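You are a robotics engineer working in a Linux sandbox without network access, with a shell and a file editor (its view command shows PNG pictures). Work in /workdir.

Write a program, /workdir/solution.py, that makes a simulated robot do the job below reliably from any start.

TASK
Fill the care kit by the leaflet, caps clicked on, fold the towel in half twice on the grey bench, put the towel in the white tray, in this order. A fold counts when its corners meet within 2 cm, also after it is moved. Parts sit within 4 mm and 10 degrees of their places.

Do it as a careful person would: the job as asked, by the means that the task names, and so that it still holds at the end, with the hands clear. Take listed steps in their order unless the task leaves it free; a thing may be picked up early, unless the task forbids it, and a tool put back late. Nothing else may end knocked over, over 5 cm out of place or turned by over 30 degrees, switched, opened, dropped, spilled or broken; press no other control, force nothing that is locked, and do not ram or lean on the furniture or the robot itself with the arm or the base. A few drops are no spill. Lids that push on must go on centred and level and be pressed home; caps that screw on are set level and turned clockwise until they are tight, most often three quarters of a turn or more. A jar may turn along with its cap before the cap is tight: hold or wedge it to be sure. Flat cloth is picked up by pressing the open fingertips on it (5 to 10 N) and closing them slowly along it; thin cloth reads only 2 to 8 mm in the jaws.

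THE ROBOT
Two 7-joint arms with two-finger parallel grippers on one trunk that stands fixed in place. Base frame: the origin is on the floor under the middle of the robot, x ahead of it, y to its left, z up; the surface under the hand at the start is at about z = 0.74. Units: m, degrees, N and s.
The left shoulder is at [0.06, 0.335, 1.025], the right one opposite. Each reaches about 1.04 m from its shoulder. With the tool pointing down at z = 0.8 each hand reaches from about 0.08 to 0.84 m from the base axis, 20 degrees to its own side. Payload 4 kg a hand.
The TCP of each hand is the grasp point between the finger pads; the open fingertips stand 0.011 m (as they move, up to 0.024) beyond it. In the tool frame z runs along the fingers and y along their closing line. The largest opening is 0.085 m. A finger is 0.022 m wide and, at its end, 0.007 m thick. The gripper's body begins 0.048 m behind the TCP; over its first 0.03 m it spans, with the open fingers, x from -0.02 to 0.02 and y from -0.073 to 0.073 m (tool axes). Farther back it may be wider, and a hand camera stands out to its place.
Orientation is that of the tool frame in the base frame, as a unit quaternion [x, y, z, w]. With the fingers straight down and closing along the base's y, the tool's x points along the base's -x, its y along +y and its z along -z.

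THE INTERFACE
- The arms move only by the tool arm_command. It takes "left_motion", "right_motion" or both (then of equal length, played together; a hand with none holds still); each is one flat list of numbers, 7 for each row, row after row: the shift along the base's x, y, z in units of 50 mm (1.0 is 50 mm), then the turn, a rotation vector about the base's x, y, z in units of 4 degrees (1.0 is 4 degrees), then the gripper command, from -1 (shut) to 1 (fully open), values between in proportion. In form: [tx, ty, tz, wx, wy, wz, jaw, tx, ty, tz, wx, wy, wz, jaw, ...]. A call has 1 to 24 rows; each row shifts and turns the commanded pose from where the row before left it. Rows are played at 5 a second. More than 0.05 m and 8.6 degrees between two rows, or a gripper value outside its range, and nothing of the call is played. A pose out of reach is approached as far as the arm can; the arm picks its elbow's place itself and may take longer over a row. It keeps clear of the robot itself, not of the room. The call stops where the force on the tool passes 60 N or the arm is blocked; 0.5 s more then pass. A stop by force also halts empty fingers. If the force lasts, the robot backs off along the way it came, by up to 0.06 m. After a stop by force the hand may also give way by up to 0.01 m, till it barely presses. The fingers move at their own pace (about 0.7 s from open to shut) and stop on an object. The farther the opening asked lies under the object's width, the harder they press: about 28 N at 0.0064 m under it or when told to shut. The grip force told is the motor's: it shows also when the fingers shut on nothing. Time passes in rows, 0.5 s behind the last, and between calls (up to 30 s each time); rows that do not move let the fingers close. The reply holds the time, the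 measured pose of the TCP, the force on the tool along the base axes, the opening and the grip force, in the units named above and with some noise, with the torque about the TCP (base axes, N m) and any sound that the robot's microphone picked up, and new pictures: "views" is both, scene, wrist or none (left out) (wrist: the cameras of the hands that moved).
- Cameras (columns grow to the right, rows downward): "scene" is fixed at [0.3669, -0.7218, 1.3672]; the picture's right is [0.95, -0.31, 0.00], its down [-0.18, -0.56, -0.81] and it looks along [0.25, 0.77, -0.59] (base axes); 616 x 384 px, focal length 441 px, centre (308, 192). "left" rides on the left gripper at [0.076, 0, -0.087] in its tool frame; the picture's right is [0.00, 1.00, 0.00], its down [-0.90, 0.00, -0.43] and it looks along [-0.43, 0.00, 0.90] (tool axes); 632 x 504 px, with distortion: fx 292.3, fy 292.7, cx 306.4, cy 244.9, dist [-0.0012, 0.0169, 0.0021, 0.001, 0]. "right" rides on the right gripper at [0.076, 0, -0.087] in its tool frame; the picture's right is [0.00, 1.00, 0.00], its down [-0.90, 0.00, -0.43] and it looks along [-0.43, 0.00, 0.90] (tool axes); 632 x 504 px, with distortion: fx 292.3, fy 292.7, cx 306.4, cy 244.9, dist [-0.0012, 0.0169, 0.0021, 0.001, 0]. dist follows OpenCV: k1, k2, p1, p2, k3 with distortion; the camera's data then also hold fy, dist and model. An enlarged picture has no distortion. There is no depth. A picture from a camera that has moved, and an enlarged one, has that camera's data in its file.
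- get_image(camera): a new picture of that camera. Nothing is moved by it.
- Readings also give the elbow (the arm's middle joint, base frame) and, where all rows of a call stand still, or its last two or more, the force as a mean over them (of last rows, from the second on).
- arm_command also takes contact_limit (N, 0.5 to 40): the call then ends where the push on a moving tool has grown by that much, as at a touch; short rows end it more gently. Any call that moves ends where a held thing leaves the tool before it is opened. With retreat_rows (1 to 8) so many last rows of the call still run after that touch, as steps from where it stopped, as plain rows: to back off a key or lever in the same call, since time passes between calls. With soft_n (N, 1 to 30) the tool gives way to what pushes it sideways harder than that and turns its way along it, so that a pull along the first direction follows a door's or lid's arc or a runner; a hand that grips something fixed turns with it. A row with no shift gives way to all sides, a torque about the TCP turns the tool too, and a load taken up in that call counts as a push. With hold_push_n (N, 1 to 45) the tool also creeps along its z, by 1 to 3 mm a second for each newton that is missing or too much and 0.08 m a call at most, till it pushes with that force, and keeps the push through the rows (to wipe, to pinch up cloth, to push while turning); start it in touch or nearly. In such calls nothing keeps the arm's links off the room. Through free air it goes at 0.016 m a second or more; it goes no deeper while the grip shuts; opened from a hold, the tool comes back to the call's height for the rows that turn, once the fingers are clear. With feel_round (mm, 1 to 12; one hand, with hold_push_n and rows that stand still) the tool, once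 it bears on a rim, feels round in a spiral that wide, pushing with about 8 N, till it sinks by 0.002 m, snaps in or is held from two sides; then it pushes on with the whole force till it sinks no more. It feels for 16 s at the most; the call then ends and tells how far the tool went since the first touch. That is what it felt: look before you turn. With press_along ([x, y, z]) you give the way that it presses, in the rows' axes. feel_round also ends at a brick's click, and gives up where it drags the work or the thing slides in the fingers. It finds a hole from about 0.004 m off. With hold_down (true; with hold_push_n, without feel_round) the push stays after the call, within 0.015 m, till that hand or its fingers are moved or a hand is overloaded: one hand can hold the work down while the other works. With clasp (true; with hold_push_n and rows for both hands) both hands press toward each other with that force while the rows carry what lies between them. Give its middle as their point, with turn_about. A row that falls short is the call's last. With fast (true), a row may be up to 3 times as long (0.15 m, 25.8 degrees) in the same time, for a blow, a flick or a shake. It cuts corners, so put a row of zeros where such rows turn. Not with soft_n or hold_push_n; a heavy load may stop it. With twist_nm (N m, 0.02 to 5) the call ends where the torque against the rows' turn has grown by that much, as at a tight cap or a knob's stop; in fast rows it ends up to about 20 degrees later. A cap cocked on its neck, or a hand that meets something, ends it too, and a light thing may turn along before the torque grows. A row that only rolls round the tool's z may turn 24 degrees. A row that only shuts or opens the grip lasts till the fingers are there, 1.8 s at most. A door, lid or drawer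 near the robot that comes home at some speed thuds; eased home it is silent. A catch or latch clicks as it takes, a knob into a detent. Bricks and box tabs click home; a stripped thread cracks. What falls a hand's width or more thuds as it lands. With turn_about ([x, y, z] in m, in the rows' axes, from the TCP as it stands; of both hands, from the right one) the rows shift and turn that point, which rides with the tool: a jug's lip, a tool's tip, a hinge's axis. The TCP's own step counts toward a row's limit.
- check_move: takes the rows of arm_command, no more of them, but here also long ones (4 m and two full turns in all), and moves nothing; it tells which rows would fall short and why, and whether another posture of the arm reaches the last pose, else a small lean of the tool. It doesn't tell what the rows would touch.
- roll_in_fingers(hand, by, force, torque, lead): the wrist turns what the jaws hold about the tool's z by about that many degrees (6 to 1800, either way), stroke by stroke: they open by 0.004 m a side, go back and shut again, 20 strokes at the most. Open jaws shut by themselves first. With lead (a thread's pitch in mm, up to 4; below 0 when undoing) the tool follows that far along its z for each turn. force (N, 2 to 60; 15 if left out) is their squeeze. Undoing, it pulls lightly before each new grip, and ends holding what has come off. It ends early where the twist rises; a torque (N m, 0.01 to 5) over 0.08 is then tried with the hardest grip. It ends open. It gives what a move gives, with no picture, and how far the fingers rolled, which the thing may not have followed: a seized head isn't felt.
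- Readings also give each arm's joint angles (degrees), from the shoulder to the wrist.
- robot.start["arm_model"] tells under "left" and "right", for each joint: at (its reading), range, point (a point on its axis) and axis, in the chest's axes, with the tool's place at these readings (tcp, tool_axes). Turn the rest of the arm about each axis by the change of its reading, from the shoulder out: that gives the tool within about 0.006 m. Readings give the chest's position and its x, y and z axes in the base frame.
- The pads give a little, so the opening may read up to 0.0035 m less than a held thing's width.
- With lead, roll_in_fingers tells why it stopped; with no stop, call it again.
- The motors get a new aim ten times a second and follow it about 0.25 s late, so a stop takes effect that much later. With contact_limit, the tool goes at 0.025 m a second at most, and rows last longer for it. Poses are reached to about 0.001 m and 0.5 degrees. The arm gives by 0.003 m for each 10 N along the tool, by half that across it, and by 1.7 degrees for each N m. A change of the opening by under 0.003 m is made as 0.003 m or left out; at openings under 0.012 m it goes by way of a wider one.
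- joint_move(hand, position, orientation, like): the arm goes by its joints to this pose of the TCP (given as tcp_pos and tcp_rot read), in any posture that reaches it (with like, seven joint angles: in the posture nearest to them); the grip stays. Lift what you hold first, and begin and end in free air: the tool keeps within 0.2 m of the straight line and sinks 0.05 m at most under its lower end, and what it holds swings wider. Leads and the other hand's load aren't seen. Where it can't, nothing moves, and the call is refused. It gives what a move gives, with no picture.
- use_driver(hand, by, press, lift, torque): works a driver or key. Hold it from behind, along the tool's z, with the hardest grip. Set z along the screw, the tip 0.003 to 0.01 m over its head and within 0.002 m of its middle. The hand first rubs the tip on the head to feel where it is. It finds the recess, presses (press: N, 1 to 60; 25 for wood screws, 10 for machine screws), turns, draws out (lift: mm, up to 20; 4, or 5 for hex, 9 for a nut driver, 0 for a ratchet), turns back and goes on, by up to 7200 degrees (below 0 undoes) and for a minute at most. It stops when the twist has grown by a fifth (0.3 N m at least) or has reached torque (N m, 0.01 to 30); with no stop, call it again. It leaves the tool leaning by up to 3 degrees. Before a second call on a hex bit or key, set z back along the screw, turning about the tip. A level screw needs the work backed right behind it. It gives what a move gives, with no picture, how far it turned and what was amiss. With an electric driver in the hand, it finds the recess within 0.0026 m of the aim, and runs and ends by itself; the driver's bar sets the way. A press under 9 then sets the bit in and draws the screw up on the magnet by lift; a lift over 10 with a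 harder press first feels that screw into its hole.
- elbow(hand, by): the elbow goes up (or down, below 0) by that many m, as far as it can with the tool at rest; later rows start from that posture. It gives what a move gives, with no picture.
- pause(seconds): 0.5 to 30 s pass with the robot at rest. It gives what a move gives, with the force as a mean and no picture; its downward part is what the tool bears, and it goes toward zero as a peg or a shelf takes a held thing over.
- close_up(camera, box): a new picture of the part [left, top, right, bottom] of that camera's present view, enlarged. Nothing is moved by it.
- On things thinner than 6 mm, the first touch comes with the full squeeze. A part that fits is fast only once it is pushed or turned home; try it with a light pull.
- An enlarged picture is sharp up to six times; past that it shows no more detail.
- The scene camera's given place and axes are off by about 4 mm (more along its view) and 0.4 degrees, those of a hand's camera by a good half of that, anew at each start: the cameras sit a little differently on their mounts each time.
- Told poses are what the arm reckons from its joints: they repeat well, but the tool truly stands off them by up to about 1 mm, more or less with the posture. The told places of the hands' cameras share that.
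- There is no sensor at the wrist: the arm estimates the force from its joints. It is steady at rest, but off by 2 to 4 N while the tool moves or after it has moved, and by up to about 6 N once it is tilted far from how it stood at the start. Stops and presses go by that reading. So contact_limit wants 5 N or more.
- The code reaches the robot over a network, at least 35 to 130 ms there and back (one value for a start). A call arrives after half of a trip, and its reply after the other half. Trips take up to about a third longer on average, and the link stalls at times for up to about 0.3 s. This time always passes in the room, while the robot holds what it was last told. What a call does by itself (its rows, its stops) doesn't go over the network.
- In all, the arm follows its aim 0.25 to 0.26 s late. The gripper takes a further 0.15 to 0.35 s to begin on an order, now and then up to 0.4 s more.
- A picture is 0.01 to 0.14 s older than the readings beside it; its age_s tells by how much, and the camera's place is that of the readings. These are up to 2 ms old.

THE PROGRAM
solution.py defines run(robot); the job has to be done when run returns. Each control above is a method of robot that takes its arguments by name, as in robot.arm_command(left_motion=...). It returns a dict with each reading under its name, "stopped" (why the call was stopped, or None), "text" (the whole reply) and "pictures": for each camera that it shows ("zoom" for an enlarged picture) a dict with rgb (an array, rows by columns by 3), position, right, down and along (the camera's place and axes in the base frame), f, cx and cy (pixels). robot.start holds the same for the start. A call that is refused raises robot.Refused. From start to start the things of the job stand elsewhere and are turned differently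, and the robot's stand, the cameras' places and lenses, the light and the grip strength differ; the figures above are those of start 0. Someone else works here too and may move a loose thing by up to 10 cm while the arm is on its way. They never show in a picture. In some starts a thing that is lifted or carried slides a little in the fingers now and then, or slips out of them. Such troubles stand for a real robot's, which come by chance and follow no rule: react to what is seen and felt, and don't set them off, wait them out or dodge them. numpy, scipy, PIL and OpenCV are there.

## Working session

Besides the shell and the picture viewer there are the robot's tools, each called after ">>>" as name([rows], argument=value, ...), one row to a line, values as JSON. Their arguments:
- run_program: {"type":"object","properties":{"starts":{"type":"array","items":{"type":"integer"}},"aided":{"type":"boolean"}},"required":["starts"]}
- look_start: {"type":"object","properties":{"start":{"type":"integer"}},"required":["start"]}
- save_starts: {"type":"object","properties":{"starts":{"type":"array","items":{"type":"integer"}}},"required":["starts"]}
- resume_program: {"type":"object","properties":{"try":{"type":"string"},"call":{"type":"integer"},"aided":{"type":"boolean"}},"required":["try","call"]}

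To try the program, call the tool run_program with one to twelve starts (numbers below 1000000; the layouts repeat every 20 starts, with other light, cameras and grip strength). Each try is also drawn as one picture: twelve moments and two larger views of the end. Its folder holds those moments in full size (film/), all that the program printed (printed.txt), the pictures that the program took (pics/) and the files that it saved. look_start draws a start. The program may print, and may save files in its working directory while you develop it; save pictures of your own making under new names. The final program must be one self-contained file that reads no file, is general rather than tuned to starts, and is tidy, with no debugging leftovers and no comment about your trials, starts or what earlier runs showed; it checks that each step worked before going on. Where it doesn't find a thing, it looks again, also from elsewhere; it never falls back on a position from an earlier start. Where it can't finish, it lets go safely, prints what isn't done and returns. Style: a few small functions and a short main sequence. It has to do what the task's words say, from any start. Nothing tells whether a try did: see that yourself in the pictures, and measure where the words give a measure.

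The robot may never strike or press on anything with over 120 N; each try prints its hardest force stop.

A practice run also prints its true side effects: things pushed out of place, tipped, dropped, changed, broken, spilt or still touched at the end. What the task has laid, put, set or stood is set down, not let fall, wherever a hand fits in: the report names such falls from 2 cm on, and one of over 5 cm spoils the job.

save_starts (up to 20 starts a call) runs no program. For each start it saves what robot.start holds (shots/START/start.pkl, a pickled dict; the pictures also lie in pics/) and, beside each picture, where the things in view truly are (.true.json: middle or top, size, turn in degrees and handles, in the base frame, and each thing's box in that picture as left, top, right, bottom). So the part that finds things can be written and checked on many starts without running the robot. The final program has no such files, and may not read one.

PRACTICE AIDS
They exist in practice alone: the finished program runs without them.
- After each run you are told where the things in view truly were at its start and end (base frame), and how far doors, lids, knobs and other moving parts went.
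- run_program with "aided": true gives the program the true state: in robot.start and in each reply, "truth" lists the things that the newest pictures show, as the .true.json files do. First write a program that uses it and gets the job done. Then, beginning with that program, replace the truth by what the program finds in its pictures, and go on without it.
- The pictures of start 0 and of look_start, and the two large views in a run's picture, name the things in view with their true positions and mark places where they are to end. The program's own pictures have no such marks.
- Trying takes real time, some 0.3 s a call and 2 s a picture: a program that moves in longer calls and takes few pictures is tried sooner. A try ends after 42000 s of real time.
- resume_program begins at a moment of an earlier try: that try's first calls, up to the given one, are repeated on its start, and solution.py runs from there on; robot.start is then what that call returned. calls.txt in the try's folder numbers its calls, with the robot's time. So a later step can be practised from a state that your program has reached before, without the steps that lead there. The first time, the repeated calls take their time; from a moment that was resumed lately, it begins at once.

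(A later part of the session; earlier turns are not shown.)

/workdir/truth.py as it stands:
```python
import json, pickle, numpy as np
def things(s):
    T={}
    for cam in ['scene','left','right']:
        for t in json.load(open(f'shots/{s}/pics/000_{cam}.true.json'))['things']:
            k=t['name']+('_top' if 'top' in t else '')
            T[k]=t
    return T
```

>>> run_program(starts=[0,2,5,6,7,8,9,10,12,13,18,19], aided=true)

```text
start 0: the program ran to its end; ended at 60 s after 22 calls; force stops 0; side effects: none; picture: runs/057_start0/film.png
truly, at the start (base frame, m): white tray middle [0.571, -0.221, 0.751], turned 165.0 degrees; lens mist bottle middle [0.512, -0.21, 0.781], turned 165.0 degrees; black dust blower middle [0.622, -0.237, 0.79], turned 165.0 degrees; anti-fog dropper middle [0.643, -0.18, 0.774], turned 165.0 degrees; seal grease pot middle [0.585, -0.165, 0.761], turned 165.0 degrees; purple lens brush middle [0.527, -0.15, 0.773], turned 165.0 degrees; yellow swab tube middle [0.563, -0.223, 0.775], turned 165.0 degrees; blue mist cap middle [0.664, -0.128, 0.756], turned 165.0 degrees; green dropper cap middle [0.534, -0.094, 0.754], turned 165.0 degrees; orange grease lid middle [0.618, -0.116, 0.749], turned 165.0 degrees; purple brush cap middle [0.573, -0.104, 0.757], turned 165.0 degrees; towel middle [0.605, 0.154, 0.766], its own corners [[0.695, 0.095, 0.742], [0.683, 0.203, 0.741], [0.529, 0.182, 0.741], [0.552, 0.093, 0.741]], 29% lying open; grey bench top [0.748, -0.236, 0.74], turned 90.0 degrees; white tray top [0.585, -0.168, 0.744], turned 165.0 degrees; care kit leaflet middle [0.873, -0.117, 0.873], turned -89.0 degrees
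truly, at the end (base frame, m): white tray middle [0.571, -0.221, 0.751], turned 165.0 degrees; lens mist bottle middle [0.512, -0.21, 0.781], turned 165.0 degrees; black dust blower middle [0.622, -0.237, 0.79], turned 165.0 degrees; anti-fog dropper middle [0.643, -0.18, 0.774], turned 165.0 degrees; seal grease pot middle [0.585, -0.165, 0.761], turned 165.0 degrees; purple lens brush middle [0.527, -0.15, 0.773], turned 165.0 degrees; yellow swab tube middle [0.563, -0.223, 0.775], turned 165.0 degrees; blue mist cap middle [0.664, -0.128, 0.756], turned 165.0 degrees; green dropper cap middle [0.534, -0.094, 0.754], turned 165.0 degrees; orange grease lid middle [0.618, -0.116, 0.749], turned 165.0 degrees; purple brush cap middle [0.573, -0.104, 0.757], turned 165.0 degrees; towel middle [0.605, 0.154, 0.766], its own corners [[0.695, 0.095, 0.742], [0.683, 0.203, 0.741], [0.529, 0.182, 0.741], [0.552, 0.093, 0.741]], 29% lying open; grey bench top [0.748, -0.236, 0.74], turned 90.0 degrees; white tray top [0.585, -0.168, 0.744], turned 165.0 degrees; care kit leaflet middle [0.873, -0.117, 0.873], turned -89.0 degrees

start 2: the program ran to its end; ended at 60 s after 23 calls; force stops 0; side effects: none; picture: runs/057_start2/film.png
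truly, at the start (base frame, m): white tray middle [0.555, -0.325, 0.751], turned 172.0 degrees; lens mist bottle middle [0.495, -0.321, 0.781], turned 172.0 degrees; black dust blower middle [0.608, -0.335, 0.79], turned 172.0 degrees; anti-fog dropper middle [0.622, -0.276, 0.774], turned 172.0 degrees; seal grease pot middle [0.563, -0.268, 0.761], turned 172.0 degrees; purple lens brush middle [0.503, -0.26, 0.773], turned 172.0 degrees; yellow swab tube middle [0.547, -0.328, 0.775], turned 172.0 degrees; blue mist cap middle [0.635, -0.221, 0.756], turned 172.0 degrees; green dropper cap middle [0.503, -0.203, 0.754], turned 172.0 degrees; orange grease lid middle [0.589, -0.215, 0.749], turned 172.0 degrees; purple brush cap middle [0.542, -0.209, 0.757], turned 172.0 degrees; towel middle [0.534, 0.06, 0.769], its own corners [[0.62, -0.006, 0.744], [0.615, 0.103, 0.741], [0.46, 0.092, 0.742], [0.479, 0.002, 0.741]], 28% lying open; grey bench top [0.698, -0.336, 0.74], turned 90.0 degrees; white tray top [0.562, -0.271, 0.744], turned 172.0 degrees; care kit leaflet middle [0.823, -0.236, 0.873], turned -90.0 degrees
truly, at the end (base frame, m): white tray middle [0.555, -0.325, 0.751], turned 172.0 degrees; lens mist bottle middle [0.495, -0.321, 0.781], turned 172.0 degrees; black dust blower middle [0.608, -0.335, 0.79], turned 172.0 degrees; anti-fog dropper middle [0.622, -0.276, 0.774], turned 172.0 degrees; seal grease pot middle [0.563, -0.268, 0.761], turned 172.0 degrees; purple lens brush middle [0.503, -0.26, 0.773], turned 172.0 degrees; yellow swab tube middle [0.547, -0.328, 0.775], turned 172.0 degrees; blue mist cap middle [0.635, -0.221, 0.756], turned 172.0 degrees; green dropper cap middle [0.503, -0.203, 0.754], turned 172.0 degrees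; orange grease lid middle [0.589, -0.215, 0.749], turned 172.0 degrees; purple brush cap middle [0.542, -0.209, 0.757], turned 172.0 degrees; towel middle [0.534, 0.06, 0.769], its own corners [[0.62, -0.006, 0.744], [0.615, 0.103, 0.741], [0.46, 0.092, 0.742], [0.479, 0.002, 0.741]], 28% lying open; grey bench top [0.698, -0.336, 0.74], turned 90.0 degrees; white tray top [0.562, -0.271, 0.744], turned 172.0 degrees; care kit leaflet middle [0.823, -0.236, 0.873], turned -90.0 degrees

start 5: the program ran to its end; ended at 67 s after 26 calls; force stops 0; side effects: none; picture: runs/057_start5/film.png
truly, at the start (base frame, m): white tray middle [0.418, -0.404, 0.751], turned 83.0 degrees; lens mist bottle middle [0.421, -0.344, 0.781], turned 83.0 degrees; black dust blower middle [0.41, -0.458, 0.79], turned 83.0 degrees; anti-fog dropper middle [0.469, -0.471, 0.774], turned 83.0 degrees; seal grease pot middle [0.476, -0.411, 0.761], turned 83.0 degrees; purple lens brush middle [0.483, -0.352, 0.773], turned 83.0 degrees; yellow swab tube middle [0.415, -0.397, 0.775], turned 83.0 degrees; blue mist cap middle [0.524, -0.483, 0.756], turned 83.0 degrees; green dropper cap middle [0.54, -0.35, 0.754], turned 83.0 degrees; orange grease lid middle [0.529, -0.437, 0.749], turned 83.0 degrees; purple brush cap middle [0.535, -0.39, 0.757], turned 83.0 degrees; towel middle [0.478, 0.033, 0.767], its own corners [[0.577, -0.004, 0.742], [0.542, 0.095, 0.741], [0.397, 0.036, 0.742], [0.442, -0.038, 0.741]], 28% lying open; grey bench top [0.598, -0.336, 0.74], turned 90.0 degrees; white tray top [0.473, -0.411, 0.744], turned 83.0 degrees; care kit leaflet middle [0.724, -0.221, 0.873], turned -96.0 degrees
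truly, at the end (base frame, m): white tray middle [0.418, -0.404, 0.751], turned 83.0 degrees; lens mist bottle middle [0.421, -0.344, 0.781], turned 83.0 degrees; black dust blower middle [0.41, -0.458, 0.79], turned 83.0 degrees; anti-fog dropper middle [0.469, -0.471, 0.774], turned 83.0 degrees; seal grease pot middle [0.476, -0.411, 0.761], turned 83.0 degrees; purple lens brush middle [0.483, -0.352, 0.773], turned 83.0 degrees; yellow swab tube middle [0.415, -0.397, 0.775], turned 83.0 degrees; blue mist cap middle [0.524, -0.483, 0.756], turned 83.0 degrees; green dropper cap middle [0.54, -0.35, 0.754], turned 83.0 degrees; orange grease lid middle [0.529, -0.437, 0.749], turned 83.0 degrees; purple brush cap middle [0.535, -0.39, 0.757], turned 83.0 degrees; towel middle [0.478, 0.033, 0.767], its own corners [[0.577, -0.004, 0.742], [0.542, 0.095, 0.741], [0.397, 0.036, 0.742], [0.442, -0.038, 0.741]], 28% lying open; grey bench top [0.598, -0.336, 0.74], turned 90.0 degrees; white tray top [0.473, -0.411, 0.744], turned 83.0 degrees; care kit leaflet middle [0.724, -0.221, 0.873], turned -96.0 degrees

start 6: the program ran to its end; ended at 62 s after 22 calls; force stops 0; side effects: none; picture: runs/057_start6/film.png
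truly, at the start (base frame, m): white tray middle [0.565, -0.218, 0.751], turned -14.0 degrees; lens mist bottle middle [0.624, -0.229, 0.781], turned -14.0 degrees; black dust blower middle [0.513, -0.203, 0.79], turned -14.0 degrees; anti-fog dropper middle [0.493, -0.259, 0.774], turned -14.0 degrees; seal grease pot middle [0.551, -0.274, 0.761], turned -14.0 degrees; purple lens brush middle [0.609, -0.289, 0.773], turned -14.0 degrees; yellow swab tube middle [0.573, -0.216, 0.775], turned -14.0 degrees; blue mist cap middle [0.473, -0.312, 0.756], turned -14.0 degrees; green dropper cap middle [0.603, -0.345, 0.754], turned -14.0 degrees; orange grease lid middle [0.519, -0.324, 0.749], turned -14.0 degrees; purple brush cap middle [0.564, -0.335, 0.757], turned -14.0 degrees; towel middle [0.511, 0.222, 0.769], its own corners [[0.609, 0.171, 0.744], [0.582, 0.27, 0.741], [0.433, 0.236, 0.742], [0.469, 0.169, 0.741]], 29% lying open; grey bench top [0.748, -0.186, 0.74], turned 90.0 degrees; white tray top [0.552, -0.271, 0.744], turned -14.0 degrees
truly, at the end (base frame, m): white tray middle [0.565, -0.218, 0.751], turned -14.0 degrees; lens mist bottle middle [0.624, -0.229, 0.781], turned -14.0 degrees; black dust blower middle [0.513, -0.203, 0.79], turned -14.0 degrees; anti-fog dropper middle [0.493, -0.259, 0.774], turned -14.0 degrees; seal grease pot middle [0.551, -0.274, 0.761], turned -14.0 degrees; purple lens brush middle [0.609, -0.289, 0.773], turned -14.0 degrees; yellow swab tube middle [0.573, -0.216, 0.775], turned -14.0 degrees; blue mist cap middle [0.473, -0.312, 0.756], turned -14.0 degrees; green dropper cap middle [0.603, -0.345, 0.754], turned -14.0 degrees; orange grease lid middle [0.519, -0.324, 0.749], turned -14.0 degrees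; purple brush cap middle [0.564, -0.335, 0.757], turned -14.0 degrees; towel middle [0.511, 0.222, 0.769], its own corners [[0.609, 0.171, 0.744], [0.582, 0.27, 0.741], [0.433, 0.236, 0.742], [0.469, 0.169, 0.741]], 29% lying open; grey bench top [0.748, -0.186, 0.74], turned 90.0 degrees; white tray top [0.552, -0.271, 0.744], turned -14.0 degrees

start 7: the program ran to its end; ended at 66 s after 24 calls; force stops 0; side effects: none; picture: runs/057_start7/film.png
truly, at the start (base frame, m): white tray middle [0.628, -0.425, 0.751], turned 75.0 degrees; lens mist bottle middle [0.639, -0.366, 0.781], turned 75.0 degrees; black dust blower middle [0.613, -0.477, 0.79], turned 75.0 degrees; anti-fog dropper middle [0.669, -0.497, 0.774], turned 75.0 degrees; seal grease pot middle [0.684, -0.439, 0.761], turned 75.0 degrees; purple lens brush middle [0.699, -0.381, 0.773], turned 75.0 degrees; yellow swab tube middle [0.626, -0.417, 0.775], turned 75.0 degrees; blue mist cap middle [0.722, -0.517, 0.756], turned 75.0 degrees; green dropper cap middle [0.756, -0.388, 0.754], turned 75.0 degrees; orange grease lid middle [0.734, -0.472, 0.749], turned 75.0 degrees; purple brush cap middle [0.746, -0.426, 0.757], turned 75.0 degrees; towel middle [0.546, 0.017, 0.77], its own corners [[0.637, -0.041, 0.745], [0.622, 0.064, 0.741], [0.468, 0.04, 0.742], [0.494, -0.046, 0.741]], 28% lying open; grey bench top [0.798, -0.386, 0.74], turned 90.0 degrees; white tray top [0.681, -0.439, 0.744], turned 75.0 degrees
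truly, at the end (base frame, m): white tray middle [0.628, -0.425, 0.751], turned 75.0 degrees; lens mist bottle middle [0.639, -0.366, 0.781], turned 75.0 degrees; black dust blower middle [0.613, -0.477, 0.79], turned 75.0 degrees; anti-fog dropper middle [0.669, -0.497, 0.774], turned 75.0 degrees; seal grease pot middle [0.684, -0.439, 0.761], turned 75.0 degrees; purple lens brush middle [0.699, -0.381, 0.773], turned 75.0 degrees; yellow swab tube middle [0.626, -0.417, 0.775], turned 75.0 degrees; blue mist cap middle [0.722, -0.517, 0.756], turned 75.0 degrees; green dropper cap middle [0.756, -0.388, 0.754], turned 75.0 degrees; orange grease lid middle [0.734, -0.472, 0.749], turned 75.0 degrees; purple brush cap middle [0.746, -0.426, 0.757], turned 75.0 degrees; towel middle [0.546, 0.017, 0.77], its own corners [[0.637, -0.041, 0.745], [0.622, 0.064, 0.741], [0.468, 0.04, 0.742], [0.494, -0.046, 0.741]], 28% lying open; grey bench top [0.798, -0.386, 0.74], turned 90.0 degrees; white tray top [0.681, -0.439, 0.744], turned 75.0 degrees; care kit leaflet middle [0.918, -0.25, 0.873], turned -90.0 degrees

start 8: the program ran to its end; ended at 62 s after 23 calls; force stops 0; side effects: none; picture: runs/057_start8/film.png
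truly, at the start (base frame, m): white tray middle [0.346, -0.428, 0.751], turned -10.0 degrees; lens mist bottle middle [0.406, -0.434, 0.781], turned -10.0 degrees; black dust blower middle [0.293, -0.417, 0.79], turned -10.0 degrees; anti-fog dropper middle [0.277, -0.475, 0.774], turned -10.0 degrees; seal grease pot middle [0.336, -0.485, 0.761], turned -10.0 degrees; purple lens brush middle [0.395, -0.495, 0.773], turned -10.0 degrees; yellow swab tube middle [0.353, -0.425, 0.775], turned -10.0 degrees; blue mist cap middle [0.261, -0.529, 0.756], turned -10.0 degrees; green dropper cap middle [0.393, -0.552, 0.754], turned -10.0 degrees; orange grease lid middle [0.308, -0.537, 0.749], turned -10.0 degrees; purple brush cap middle [0.354, -0.545, 0.757], turned -10.0 degrees; towel middle [0.402, 0.022, 0.769], its own corners [[0.505, -0.005, 0.744], [0.477, 0.084, 0.741], [0.321, 0.021, 0.742], [0.375, -0.054, 0.741]], 29% lying open; grey bench top [0.598, -0.336, 0.74], turned 90.0 degrees; white tray top [0.336, -0.482, 0.744], turned -10.0 degrees; care kit leaflet middle [0.722, -0.206, 0.873], turned -85.0 degrees
truly, at the end (base frame, m): white tray middle [0.346, -0.428, 0.751], turned -10.0 degrees; lens mist bottle middle [0.406, -0.434, 0.781], turned -10.0 degrees; black dust blower middle [0.293, -0.417, 0.79], turned -10.0 degrees; anti-fog dropper middle [0.277, -0.475, 0.774], turned -10.0 degrees; seal grease pot middle [0.336, -0.485, 0.761], turned -10.0 degrees; purple lens brush middle [0.395, -0.495, 0.773], turned -10.0 degrees; yellow swab tube middle [0.353, -0.425, 0.775], turned -10.0 degrees; blue mist cap middle [0.261, -0.529, 0.756], turned -10.0 degrees; green dropper cap middle [0.393, -0.552, 0.754], turned -10.0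 degrees; orange grease lid middle [0.308, -0.537, 0.749], turned -10.0 degrees; purple brush cap middle [0.354, -0.545, 0.757], turned -10.0 degrees; towel middle [0.402, 0.022, 0.769], its own corners [[0.505, -0.005, 0.744], [0.477, 0.084, 0.741], [0.321, 0.021, 0.742], [0.375, -0.054, 0.741]], 29% lying open; white tray top [0.336, -0.482, 0.744], turned -10.0 degrees

start 9: the program ran to its end; ended at 62 s after 23 calls; force stops 0; side effects: none; picture: runs/057_start9/film.png
truly, at the start (base frame, m): white tray middle [0.533, -0.183, 0.751], turned -176.0 degrees; lens mist bottle middle [0.473, -0.191, 0.781], turned -176.0 degrees; black dust blower middle [0.587, -0.182, 0.79], turned -176.0 degrees; anti-fog dropper middle [0.589, -0.121, 0.774], turned -176.0 degrees; seal grease pot middle [0.529, -0.125, 0.761], turned -176.0 degrees; purple lens brush middle [0.469, -0.129, 0.773], turned -176.0 degrees; yellow swab tube middle [0.526, -0.187, 0.775], turned -176.0 degrees; blue mist cap middle [0.592, -0.065, 0.756], turned -176.0 degrees; green dropper cap middle [0.458, -0.073, 0.754], turned -176.0 degrees; orange grease lid middle [0.545, -0.068, 0.749], turned -176.0 degrees; purple brush cap middle [0.498, -0.071, 0.757], turned -176.0 degrees; towel middle [0.571, 0.153, 0.77], its own corners [[0.656, 0.087, 0.745], [0.645, 0.192, 0.741], [0.493, 0.175, 0.742], [0.519, 0.091, 0.741]], 28% lying open; grey bench top [0.748, -0.236, 0.74], turned 90.0 degrees; white tray top [0.53, -0.128, 0.744], turned -176.0 degrees; care kit leaflet middle [0.868, -0.1, 0.873], turned -90.0 degrees
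truly, at the end (base frame, m): white tray middle [0.533, -0.183, 0.751], turned -176.0 degrees; lens mist bottle middle [0.473, -0.191, 0.781], turned -176.0 degrees; black dust blower middle [0.587, -0.182, 0.79], turned -176.0 degrees; anti-fog dropper middle [0.589, -0.121, 0.774], turned -176.0 degrees; seal grease pot middle [0.529, -0.125, 0.761], turned -176.0 degrees; purple lens brush middle [0.469, -0.129, 0.773], turned -176.0 degrees; yellow swab tube middle [0.526, -0.187, 0.775], turned -176.0 degrees; blue mist cap middle [0.592, -0.065, 0.756], turned -176.0 degrees; green dropper cap middle [0.458, -0.073, 0.754], turned -176.0 degrees; orange grease lid middle [0.545, -0.068, 0.749], turned -176.0 degrees; purple brush cap middle [0.498, -0.071, 0.757], turned -176.0 degrees; towel middle [0.571, 0.153, 0.77], its own corners [[0.656, 0.087, 0.745], [0.645, 0.192, 0.741], [0.493, 0.175, 0.742], [0.519, 0.091, 0.741]], 28% lying open; grey bench top [0.748, -0.236, 0.74], turned 90.0 degrees; white tray top [0.53, -0.128, 0.744], turned -176.0 degrees

start 10: the program ran to its end; ended at 64 s after 25 calls; force stops 0; side effects: none; picture: runs/057_start10/film.png
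truly, at the start (base frame, m): white tray middle [0.36, -0.478, 0.751], turned 17.0 degrees; lens mist bottle middle [0.416, -0.457, 0.781], turned 17.0 degrees; black dust blower middle [0.308, -0.492, 0.79], turned 17.0 degrees; anti-fog dropper middle [0.32, -0.551, 0.774], turned 17.0 degrees; seal grease pot middle [0.377, -0.533, 0.761], turned 17.0 degrees; purple lens brush middle [0.434, -0.516, 0.773], turned 17.0 degrees; yellow swab tube middle [0.366, -0.472, 0.775], turned 17.0 degrees; blue mist cap middle [0.33, -0.606, 0.756], turned 17.0 degrees; green dropper cap middle [0.458, -0.567, 0.754], turned 17.0 degrees; orange grease lid middle [0.375, -0.593, 0.749], turned 17.0 degrees; purple brush cap middle [0.42, -0.579, 0.757], turned 17.0 degrees; towel middle [0.396, -0.045, 0.769], its own corners [[0.502, -0.066, 0.744], [0.443, 0.029, 0.741], [0.315, -0.055, 0.741], [0.375, -0.122, 0.741]], 28% lying open; grey bench top [0.598, -0.386, 0.74], turned 90.0 degrees; white tray top [0.376, -0.531, 0.744], turned 17.0 degrees; teal t-shirt middle [0.607, -0.906, 0.772], its own corners (two of the hem, then the upper outer ends) [[0.593, -0.821, 0.742], [0.611, -0.898, 0.741], [0.509, -0.954, 0.741], [0.681, -0.849, 0.741]], the middle of its top edge [0.579, -0.996, 0.742], 21% lying open; care kit leaflet middle [0.721, -0.254, 0.873], turned -98.0 degrees
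truly, at the end (base frame, m): white tray middle [0.36, -0.478, 0.751], turned 17.0 degrees; lens mist bottle middle [0.416, -0.457, 0.781], turned 17.0 degrees; black dust blower middle [0.308, -0.492, 0.79], turned 17.0 degrees; anti-fog dropper middle [0.32, -0.551, 0.774], turned 17.0 degrees; seal grease pot middle [0.377, -0.533, 0.761], turned 17.0 degrees; purple lens brush middle [0.434, -0.516, 0.773], turned 17.0 degrees; yellow swab tube middle [0.366, -0.472, 0.775], turned 17.0 degrees; blue mist cap middle [0.33, -0.606, 0.756], turned 17.0 degrees; green dropper cap middle [0.458, -0.567, 0.754], turned 17.0 degrees; orange grease lid middle [0.375, -0.593, 0.749], turned 17.0 degrees; purple brush cap middle [0.42, -0.579, 0.757], turned 17.0 degrees; towel middle [0.396, -0.045, 0.769], its own corners [[0.502, -0.066, 0.744], [0.443, 0.029, 0.741], [0.315, -0.055, 0.741], [0.375, -0.122, 0.741]], 28% lying open; grey bench top [0.598, -0.386, 0.74], turned 90.0 degrees; white tray top [0.376, -0.531, 0.744], turned 17.0 degrees; care kit leaflet middle [0.721, -0.254, 0.873], turned -98.0 degrees; teal t-shirt middle [0.607, -0.906, 0.772], its own corners (two of the hem, then the upper outer ends) [[0.593, -0.821, 0.742], [0.611, -0.898, 0.741], [0.509, -0.954, 0.741], [0.681, -0.849, 0.741]], the middle of its top edge [0.579, -0.996, 0.742], 21% lying open

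start 12: the program ran to its end; ended at 62 s after 23 calls; force stops 0; side effects: none; picture: runs/057_start12/film.png
truly, at the start (base frame, m): white tray middle [0.419, -0.351, 0.751], turned -99.0 degrees; lens mist bottle middle [0.414, -0.411, 0.781], turned -99.0 degrees; black dust blower middle [0.43, -0.298, 0.79], turned -99.0 degrees; anti-fog dropper middle [0.371, -0.282, 0.774], turned -99.0 degrees; seal grease pot middle [0.362, -0.342, 0.761], turned -99.0 degrees; purple lens brush middle [0.352, -0.401, 0.773], turned -99.0 degrees; yellow swab tube middle [0.422, -0.358, 0.775], turned -99.0 degrees; blue mist cap middle [0.317, -0.268, 0.756], turned -99.0 degrees; green dropper cap middle [0.296, -0.4, 0.754], turned -99.0 degrees; orange grease lid middle [0.31, -0.314, 0.749], turned -99.0 degrees; purple brush cap middle [0.302, -0.361, 0.757], turned -99.0 degrees; towel middle [0.463, 0.112, 0.769], its own corners [[0.533, 0.032, 0.743], [0.544, 0.137, 0.741], [0.391, 0.149, 0.742], [0.4, 0.061, 0.741]], 28% lying open; grey bench top [0.598, -0.336, 0.74], turned 90.0 degrees; white tray top [0.365, -0.342, 0.744], turned -99.0 degrees; care kit leaflet middle [0.721, -0.206, 0.873], turned -85.0 degrees
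truly, at the end (base frame, m): white tray middle [0.419, -0.351, 0.751], turned -99.0 degrees; lens mist bottle middle [0.414, -0.411, 0.781], turned -99.0 degrees; black dust blower middle [0.43, -0.298, 0.79], turned -99.0 degrees; anti-fog dropper middle [0.371, -0.282, 0.774], turned -99.0 degrees; seal grease pot middle [0.362, -0.342, 0.761], turned -99.0 degrees; purple lens brush middle [0.352, -0.401, 0.773], turned -99.0 degrees; yellow swab tube middle [0.422, -0.358, 0.775], turned -99.0 degrees; blue mist cap middle [0.317, -0.268, 0.756], turned -99.0 degrees; green dropper cap middle [0.296, -0.4, 0.754], turned -99.0 degrees; orange grease lid middle [0.31, -0.314, 0.749], turned -99.0 degrees; purple brush cap middle [0.302, -0.361, 0.757], turned -99.0 degrees; towel middle [0.463, 0.112, 0.769], its own corners [[0.533, 0.032, 0.743], [0.544, 0.137, 0.741], [0.391, 0.149, 0.742], [0.4, 0.061, 0.741]], 28% lying open; white tray top [0.365, -0.342, 0.744], turned -99.0 degrees

start 13: the program ran to its end; ended at 47 s after 20 calls; force stops 0; side effects: none; picture: runs/057_start13/film.png
truly, at the start (base frame, m): white tray middle [0.503, -0.4, 0.751], turned -90.0 degrees; lens mist bottle middle [0.507, -0.46, 0.781], turned -90.0 degrees; black dust blower middle [0.505, -0.346, 0.79], turned -90.0 degrees; anti-fog dropper middle [0.445, -0.34, 0.774], turned -90.0 degrees; seal grease pot middle [0.445, -0.4, 0.761], turned -90.0 degrees; purple lens brush middle [0.445, -0.46, 0.773], turned -90.0 degrees; yellow swab tube middle [0.507, -0.407, 0.775], turned -90.0 degrees; blue mist cap middle [0.389, -0.334, 0.756], turned -90.0 degrees; green dropper cap middle [0.389, -0.468, 0.754], turned -90.0 degrees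; orange grease lid middle [0.389, -0.381, 0.749], turned -90.0 degrees; purple brush cap middle [0.389, -0.428, 0.757], turned -90.0 degrees; towel middle [0.531, 0.025, 0.768], its own corners [[0.625, -0.023, 0.744], [0.596, 0.074, 0.741], [0.448, 0.035, 0.741], [0.487, -0.046, 0.741]], 29% lying open; grey bench top [0.698, -0.336, 0.74], turned 90.0 degrees; white tray top [0.448, -0.4, 0.744], turned -90.0 degrees
truly, at the end (base frame, m): white tray middle [0.503, -0.4, 0.751], turned -90.0 degrees; lens mist bottle middle [0.507, -0.46, 0.781], turned -90.0 degrees; black dust blower middle [0.505, -0.346, 0.79], turned -90.0 degrees; anti-fog dropper middle [0.445, -0.34, 0.774], turned -90.0 degrees; seal grease pot middle [0.445, -0.4, 0.761], turned -90.0 degrees; purple lens brush middle [0.445, -0.46, 0.773], turned -90.0 degrees; yellow swab tube middle [0.507, -0.407, 0.775], turned -90.0 degrees; blue mist cap middle [0.389, -0.334, 0.756], turned -90.0 degrees; green dropper cap middle [0.389, -0.468, 0.754], turned -90.0 degrees; orange grease lid middle [0.389, -0.381, 0.749], turned -90.0 degrees; purple brush cap middle [0.389, -0.428, 0.757], turned -90.0 degrees; towel middle [0.531, 0.025, 0.768], its own corners [[0.625, -0.023, 0.744], [0.596, 0.074, 0.741], [0.448, 0.035, 0.741], [0.487, -0.046, 0.741]], 29% lying open; white tray top [0.448, -0.4, 0.744], turned -90.0 degrees

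start 18: the program ran to its end; ended at 61 s after 23 calls; force stops 0; side effects: none; picture: runs/057_start18/film.png
truly, at the start (base frame, m): white tray middle [0.531, -0.253, 0.751], turned -8.0 degrees; lens mist bottle middle [0.591, -0.258, 0.781], turned -8.0 degrees; black dust blower middle [0.478, -0.243, 0.79], turned -8.0 degrees; anti-fog dropper middle [0.463, -0.301, 0.774], turned -8.0 degrees; seal grease pot middle [0.523, -0.31, 0.761], turned -8.0 degrees; purple lens brush middle [0.582, -0.319, 0.773], turned -8.0 degrees; yellow swab tube middle [0.539, -0.25, 0.775], turned -8.0 degrees; blue mist cap middle [0.449, -0.356, 0.756], turned -8.0 degrees; green dropper cap middle [0.582, -0.376, 0.754], turned -8.0 degrees; orange grease lid middle [0.495, -0.363, 0.749], turned -8.0 degrees; purple brush cap middle [0.542, -0.37, 0.757], turned -8.0 degrees; towel middle [0.437, 0.196, 0.77], its own corners [[0.532, 0.142, 0.745], [0.509, 0.238, 0.741], [0.358, 0.21, 0.742], [0.391, 0.128, 0.741]], 29% lying open; grey bench top [0.648, -0.186, 0.74], turned 90.0 degrees; white tray top [0.523, -0.307, 0.744], turned -8.0 degrees; care kit leaflet middle [0.773, -0.064, 0.873], turned -88.0 degrees; teal t-shirt middle [0.658, -0.706, 0.772], its own corners (two of the hem, then the upper outer ends) [[0.643, -0.62, 0.742], [0.661, -0.697, 0.741], [0.559, -0.754, 0.741], [0.732, -0.649, 0.741]], the middle of its top edge [0.63, -0.796, 0.742], 21% lying open
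truly, at the end (base frame, m): white tray middle [0.531, -0.253, 0.751], turned -8.0 degrees; lens mist bottle middle [0.591, -0.258, 0.781], turned -8.0 degrees; black dust blower middle [0.478, -0.243, 0.79], turned -8.0 degrees; anti-fog dropper middle [0.463, -0.301, 0.774], turned -8.0 degrees; seal grease pot middle [0.523, -0.31, 0.761], turned -8.0 degrees; purple lens brush middle [0.582, -0.319, 0.773], turned -8.0 degrees; yellow swab tube middle [0.539, -0.25, 0.775], turned -8.0 degrees; blue mist cap middle [0.449, -0.356, 0.756], turned -8.0 degrees; green dropper cap middle [0.582, -0.376, 0.754], turned -8.0 degrees; orange grease lid middle [0.495, -0.363, 0.749], turned -8.0 degrees; purple brush cap middle [0.542, -0.37, 0.757], turned -8.0 degrees; towel middle [0.437, 0.196, 0.77], its own corners [[0.532, 0.142, 0.745], [0.509, 0.238, 0.741], [0.358, 0.21, 0.742], [0.391, 0.128, 0.741]], 29% lying open; grey bench top [0.648, -0.186, 0.74], turned 90.0 degrees; white tray top [0.523, -0.307, 0.744], turned -8.0 degrees; teal t-shirt middle [0.658, -0.706, 0.772], its own corners (two of the hem, then the upper outer ends) [[0.643, -0.62, 0.742], [0.661, -0.697, 0.741], [0.559, -0.754, 0.741], [0.732, -0.649, 0.741]], the middle of its top edge [0.63, -0.796, 0.742], 21% lying open

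start 19: the program ran to its end; ended at 61 s after 23 calls; force stops 0; side effects: none; picture: runs/057_start19/film.png
truly, at the start (base frame, m): white tray middle [0.488, -0.366, 0.751], turned -21.0 degrees; lens mist bottle middle [0.545, -0.384, 0.781], turned -21.0 degrees; black dust blower middle [0.438, -0.345, 0.79], turned -21.0 degrees; anti-fog dropper middle [0.411, -0.399, 0.774], turned -21.0 degrees; seal grease pot middle [0.467, -0.42, 0.761], turned -21.0 degrees; purple lens brush middle [0.523, -0.442, 0.773], turned -21.0 degrees; yellow swab tube middle [0.496, -0.365, 0.775], turned -21.0 degrees; blue mist cap middle [0.386, -0.449, 0.756], turned -21.0 degrees; green dropper cap middle [0.511, -0.497, 0.754], turned -21.0 degrees; orange grease lid middle [0.43, -0.466, 0.749], turned -21.0 degrees; purple brush cap middle [0.473, -0.482, 0.757], turned -21.0 degrees; towel middle [0.466, 0.15, 0.767], its own corners [[0.542, 0.08, 0.746], [0.562, 0.176, 0.741], [0.393, 0.19, 0.741], [0.406, 0.098, 0.741]], 29% lying open; grey bench top [0.648, -0.286, 0.74], turned 90.0 degrees; white tray top [0.468, -0.417, 0.744], turned -21.0 degrees; teal t-shirt middle [0.657, -0.806, 0.772], its own corners (two of the hem, then the upper outer ends) [[0.643, -0.721, 0.742], [0.661, -0.798, 0.741], [0.559, -0.854, 0.741], [0.731, -0.749, 0.741]], the middle of its top edge [0.629, -0.896, 0.742], 21% lying open
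truly, at the end (base frame, m): white tray middle [0.488, -0.366, 0.751], turned -21.0 degrees; lens mist bottle middle [0.545, -0.384, 0.781], turned -21.0 degrees; black dust blower middle [0.438, -0.345, 0.79], turned -21.0 degrees; anti-fog dropper middle [0.411, -0.399, 0.774], turned -21.0 degrees; seal grease pot middle [0.467, -0.42, 0.761], turned -21.0 degrees; purple lens brush middle [0.523, -0.442, 0.773], turned -21.0 degrees; yellow swab tube middle [0.496, -0.365, 0.775], turned -21.0 degrees; blue mist cap middle [0.386, -0.449, 0.756], turned -21.0 degrees; green dropper cap middle [0.511, -0.497, 0.754], turned -21.0 degrees; orange grease lid middle [0.43, -0.466, 0.749], turned -21.0 degrees; purple brush cap middle [0.473, -0.482, 0.757], turned -21.0 degrees; towel middle [0.466, 0.15, 0.767], its own corners [[0.542, 0.08, 0.746], [0.562, 0.176, 0.741], [0.393, 0.19, 0.741], [0.406, 0.098, 0.741]], 29% lying open; grey bench top [0.648, -0.286, 0.74], turned 90.0 degrees; white tray top [0.468, -0.417, 0.744], turned -21.0 degrees
```

```bash
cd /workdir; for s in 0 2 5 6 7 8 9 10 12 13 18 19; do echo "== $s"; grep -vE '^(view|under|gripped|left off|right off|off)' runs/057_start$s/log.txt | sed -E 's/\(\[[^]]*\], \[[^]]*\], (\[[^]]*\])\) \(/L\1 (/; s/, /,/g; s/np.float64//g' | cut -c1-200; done
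```

```text
== 0
both 40.6 None L[2,2,1] ([27,27,-8,83,-43,51,-102],[2,-2,0],[0,1,2])
passed 45.3 None L[1,0,1] ([27,28,-8,83,-43,50,-101],[3,-2,0],[0,0,2])
ways [(0.33),(0.27),(0.37)]
overtray 50.0 None L[1,0,1] ([1,15,9,108,-59,32,-99],[1,0,-1],[0,1,2])
laid 55.1 None L[1,0,1] ([86,50,58,120,-146,-3,-9],[1,1,-1],[0,1,2])
done
== 2
both 41.6 None L[-1,1,0] ([33,16,11,101,-55,57,-84],[-1,-2,-2],[1,1,2])
passed 45.8 None L[-1,1,0] ([33,16,11,101,-55,57,-84],[-2,-2,-2],[1,1,2])
ways [(0.32),(0.31),(0.36)]
overtray 50.4 None L[-1,0,0] ([1,20,32,103,-65,58,-78],[-2,0,1],[2,0,2])
laid 55.5 None L[-2,1,0] ([79,50,68,141,-155,28,17],[-2,0,2],[1,0,2])
done
== 5
both 43.0 None L[1,1,1] ([32,13,8,104,-54,55,-85],[0,2,-1],[0,0,1])
passed 47.0 None L[0,1,0] ([32,13,8,104,-54,55,-85],[0,2,-2],[0,0,1])
ways [(0.3),(0.33),(0.25)]
overtray 57.3 None L[1,1,1] ([24,6,4,124,54,66,78],[-2,0,0],[1,2,0])
laid 62.4 None L[1,1,1] ([18,50,-7,87,46,79,125],[-3,-3,1],[1,2,0])
done
== 6
both 41.8 None L[1,1,0] ([32,31,-8,76,-41,50,-108],[-2,1,0],[2,-1,1])
passed 46.9 None L[2,0,0] ([32,31,-8,76,-41,50,-108],[-2,1,0],[1,-1,1])
ways [(0.28),(0.33),(0.31)]
overtray 51.8 None L[2,0,0] ([-11,60,-9,27,-34,114,-63],[-1,-1,0],[1,-1,1])
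laid 57.0 None L[2,0,0] ([-49,45,-29,108,-37,48,41],[0,0,2],[1,0,2])
done
== 7
both 42.1 None L[1,2,1] ([23,26,14,86,-54,70,-80],[-2,1,-2],[0,-1,1])
passed 46.4 None L[1,2,1] ([23,26,14,86,-54,70,-80],[-1,0,-2],[0,-1,1])
ways [(0.5),(0.35),(0.44)]
overtray 56.4 None L[1,2,1] ([12,21,9,99,51,50,85],[1,0,0],[2,-1,1])
laid 61.6 None L[1,2,1] ([14,74,0,29,47,93,146],[2,-1,-1],[2,-1,0])
done
== 8
both 43.0 None L[0,1,0] ([28,13,3,104,-53,55,-86],[-3,-2,1],[-1,-1,2])
passed 47.1 None L[0,2,0] ([28,13,3,104,-53,54,-86],[-2,-2,1],[-1,0,2])
ways [(0.15),(0.2),(0.49)]
overtray 52.3 None L[0,1,0] ([-23,40,15,68,-23,116,-19],[-2,0,-1],[-1,1,0])
laid 57.5 None L[0,1,0] ([-67,43,0,102,-24,79,72],[-1,-2,0],[-1,0,1])
done
== 9
both 41.7 None L[0,1,1] ([34,27,2,82,-49,54,-98],[-2,1,2],[2,0,3])
passed 46.7 None L[1,0,2] ([34,27,2,82,-49,54,-98],[-2,2,1],[1,1,3])
ways [(0.33),(0.3),(0.35)]
overtray 51.1 None L[1,0,2] ([6,17,14,106,-61,47,-84],[0,2,-1],[1,1,2])
laid 56.4 None L[1,0,2] ([96,48,64,138,-162,21,20],[0,0,0],[1,0,2])
   short {'right': [45.0,4.0,-8.0,-0.0,0.0,0.0]}
!! the arm fell short {'right': [0.425,-0.088,0.882,94.0,47.883,3.348,0.018]}
done
== 10
both 42.0 None L[1,3,1] ([8,11,-11,106,-50,57,-82],[0,0,0],[2,-2,2])
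passed 46.0 None L[0,2,1] ([8,11,-11,107,-50,57,-82],[1,-1,0],[2,-2,1])
ways [(0.2),(0.24),(0.26)]
overtray 54.1 None L[0,2,1] ([-2,13,-12,112,36,88,40],[1,0,-2],[2,-1,2])
laid 59.3 None L[0,2,1] ([-23,61,-19,62,35,106,109],[1,1,-2],[1,-1,2])
done
== 12
both 43.1 None L[1,1,2] ([25,13,-1,104,-52,54,-86],[1,2,0],[0,0,1])
passed 47.4 None L[1,0,2] ([25,13,-1,104,-53,54,-86],[1,2,1],[0,0,0])
ways [(0.51),(0.15),(0.32)]
overtray 51.6 None L[1,0,2] ([-12,35,7,76,-29,107,-34],[0,4,0],[-1,1,0])
laid 56.8 None L[1,0,2] ([-59,36,-7,123,-33,62,70],[-1,4,0],[-1,1,0])
done
== 13
both 42.3 None L[0,2,-1] ([25,16,2,100,-52,56,-86],[-1,0,0],[1,1,2])
passed 46.4 None L[-1,2,0] ([25,16,2,100,-52,56,-86],[-1,0,0],[1,1,2])
ways [(0.46),(0.23),(0.41)]
SPOILT the tray is out of reach
done
== 18
both 41.4 None L[0,2,0] ([42,24,0,88,-48,45,-104],[1,-1,-1],[1,-1,2])
passed 46.2 None L[0,1,0] ([42,24,0,88,-48,45,-104],[-1,-1,1],[1,-1,2])
ways [(0.27),(0.32),(0.37)]
overtray 51.8 None L[0,1,0] ([-17,61,-31,27,-14,118,-62],[1,-2,0],[1,-2,1])
laid 56.9 None L[0,1,0] ([-66,56,-52,102,-6,52,20],[2,-1,-1],[2,-1,2])
done
== 19
both 42.3 None L[1,2,1] ([27,16,-6,99,-49,49,-94],[-1,0,0],[1,-1,3])
passed 46.2 None L[0,2,2] ([27,16,-6,99,-49,49,-94],[-2,0,0],[1,-1,3])
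ways [(0.24),(0.28),(0.42)]
overtray 51.5 None L[1,2,1] ([-26,52,-4,42,-30,117,-50],[-2,0,0],[0,-1,2])
laid 56.7 None L[1,2,1] ([-68,43,-22,109,-32,60,50],[0,1,-2],[1,-1,3])
done
```

```bash
cd /workdir && cat t11.py; grep -l MOVED runs/*/log.txt | xargs grep -h "MOVED white tray\|MOVED towel" | cut -c1-170 | awk '{print}' | head -30
```

```text
import numpy as np, sol, dev
from sol import *
from truth import things
def hand_points(p):
    R=rotation(p); pts=[]
    for z,r in((-0.05,0.04),(-0.09,0.05),(-0.14,0.05),(-0.2,0.05),(-0.26,0.05),(-0.31,0.06)):
        pts+=[(r*np.cos(a),r*np.sin(a),z) for a in np.arange(0,6.28,0.5)]
    pts+=[(0.1,y,z) for y in(-0.045,0.045) for z in(-0.08,-0.12)]+[(x,y,-0.05) for x in(-.02,.02) for y in(-.06,.06)]
    return p[:3]+R.apply(pts)
for s in range(20):
    T=things(s); tr=T['white tray']; bx,by=dev.BENCH[s]
    lf=T.get('care kit leaflet',dict(centre=[bx+0.125,by+0.115],yaw=-90))
    # tray frame: find by the swab tube
    best=None
    for yaw in (tr['yaw'],tr['yaw']+180):
        f=np.r_[tr['centre'][:2],yaw]; q=to_frame(f,T['blue mist cap']['centre'])
        if q[1]<0: tray=f
    centre=from_frame(tray,POCKET); easy=easy_yaw('right',centre)
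    out=[]
    for side in (0,90,-90):
        a=easy-157+wrap(tray[2]+side-easy+157)
        way=[g['right'] for g in laying_way(centre,a)]
        L=[stretch('right',p) for p in way]
        pts=np.vstack([hand_points(p) for p in way])
        q=to_frame(np.r_[lf['centre'][:2],lf['yaw']+90],pts)
        gap=(-0.0965+(pts[:,2]-0.74)*0.193/0.265-q[:,0])*0.81
        gap=np.where((np.abs(q[:,1])<0.23)&(pts[:,2]<1.02),gap,1).min()
        strain=max(abs(l-0.48) for l in L)+max(abs(p[3]-easy) for p in way)/1500
        out.append((round(strain,2),f"a{a:5.0f} L{min(L):.2f}-{max(L):.2f} yaw{min(p[3] for p in way)-easy:4.0f}..{max(p[3] for p in way)-easy:4.0f} gap{gap*1000:5.0f} xmin{pts[:,0].min():.2f}"))
    print(s,centre.round(2),' | '.join(f"{a:.2f} {b}" for a,b in sorted(out)[:2]))
  MOVED white tray [0.555, -0.325, 0.751] [0.551, -0.325, 0.751] 172.0 172.0 0 t 94.5 tcp [0.4761, -0.3853, 0.8024]
  MOVED white tray [0.346, -0.428, 0.751] [0.367, -0.383, 0.751] -10.0 -17.0 0 t 215.4 tcp [0.3008, -0.2954, 0.8008]
  MOVED white tray [0.36, -0.478, 0.751] [0.362, -0.464, 0.751] 17.0 13.0 0 t 218.2 tcp [0.2652, -0.3779, 0.8234]
  MOVED white tray [0.346, -0.428, 0.751] [0.366, -0.397, 0.751] -10.0 -16.0 0 t 212.4 tcp [0.3007, -0.2943, 0.801]
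  MOVED white tray [0.36, -0.478, 0.751] [0.36, -0.472, 0.751] 17.0 15.0 0 t 255.6 tcp [0.2591, -0.3942, 0.8192]
  MOVED white tray [0.419, -0.351, 0.751] [0.419, -0.355, 0.751] -99.0 -99.0 0 t 120.3 tcp [0.4832, -0.3685, 0.7914]
  MOVED white tray [0.555, -0.325, 0.751] [0.551, -0.331, 0.751] 172.0 172.0 0 t 69.2 tcp [0.5312, -0.454, 0.7986]
  MOVED white tray [0.565, -0.218, 0.751] [0.562, -0.224, 0.751] -14.0 -15.0 0 t 85.6 tcp [0.6541, -0.1218, 0.7923]
  MOVED white tray [0.417, -0.403, 0.751] [0.411, -0.402, 0.751] 83.0 81.0 0 t 77.7 tcp [0.2783, -0.4454, 0.7966]
  MOVED white tray [0.411, -0.4, 0.751] [0.418, -0.397, 0.751] 81.0 80.0 0 t 134.8 tcp [0.2892, -0.4385, 0.7954]
  MOVED white tray [0.418, -0.398, 0.751] [0.41, -0.397, 0.751] 78.0 77.0 0 t 226.7 tcp [0.2892, -0.3703, 0.7993]
  MOVED white tray [0.41, -0.397, 0.751] [0.409, -0.394, 0.751] 77.0 77.0 0 t 264.8 tcp [0.2885, -0.3636, 0.7966]
  MOVED white tray [0.418, -0.405, 0.751] [0.418, -0.402, 0.751] 83.0 84.0 0 t 391.2 tcp [0.5334, -0.3665, 0.7667]
  MOVED white tray [0.565, -0.218, 0.751] [0.556, -0.216, 0.751] -14.0 -17.0 0 t 263.2 tcp [0.4859, -0.3128, 0.7679]
  MOVED white tray [0.565, -0.218, 0.751] [0.568, -0.218, 0.751] -14.0 -14.0 0 t 231.0 tcp [0.6556, -0.1143, 0.8404]
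```

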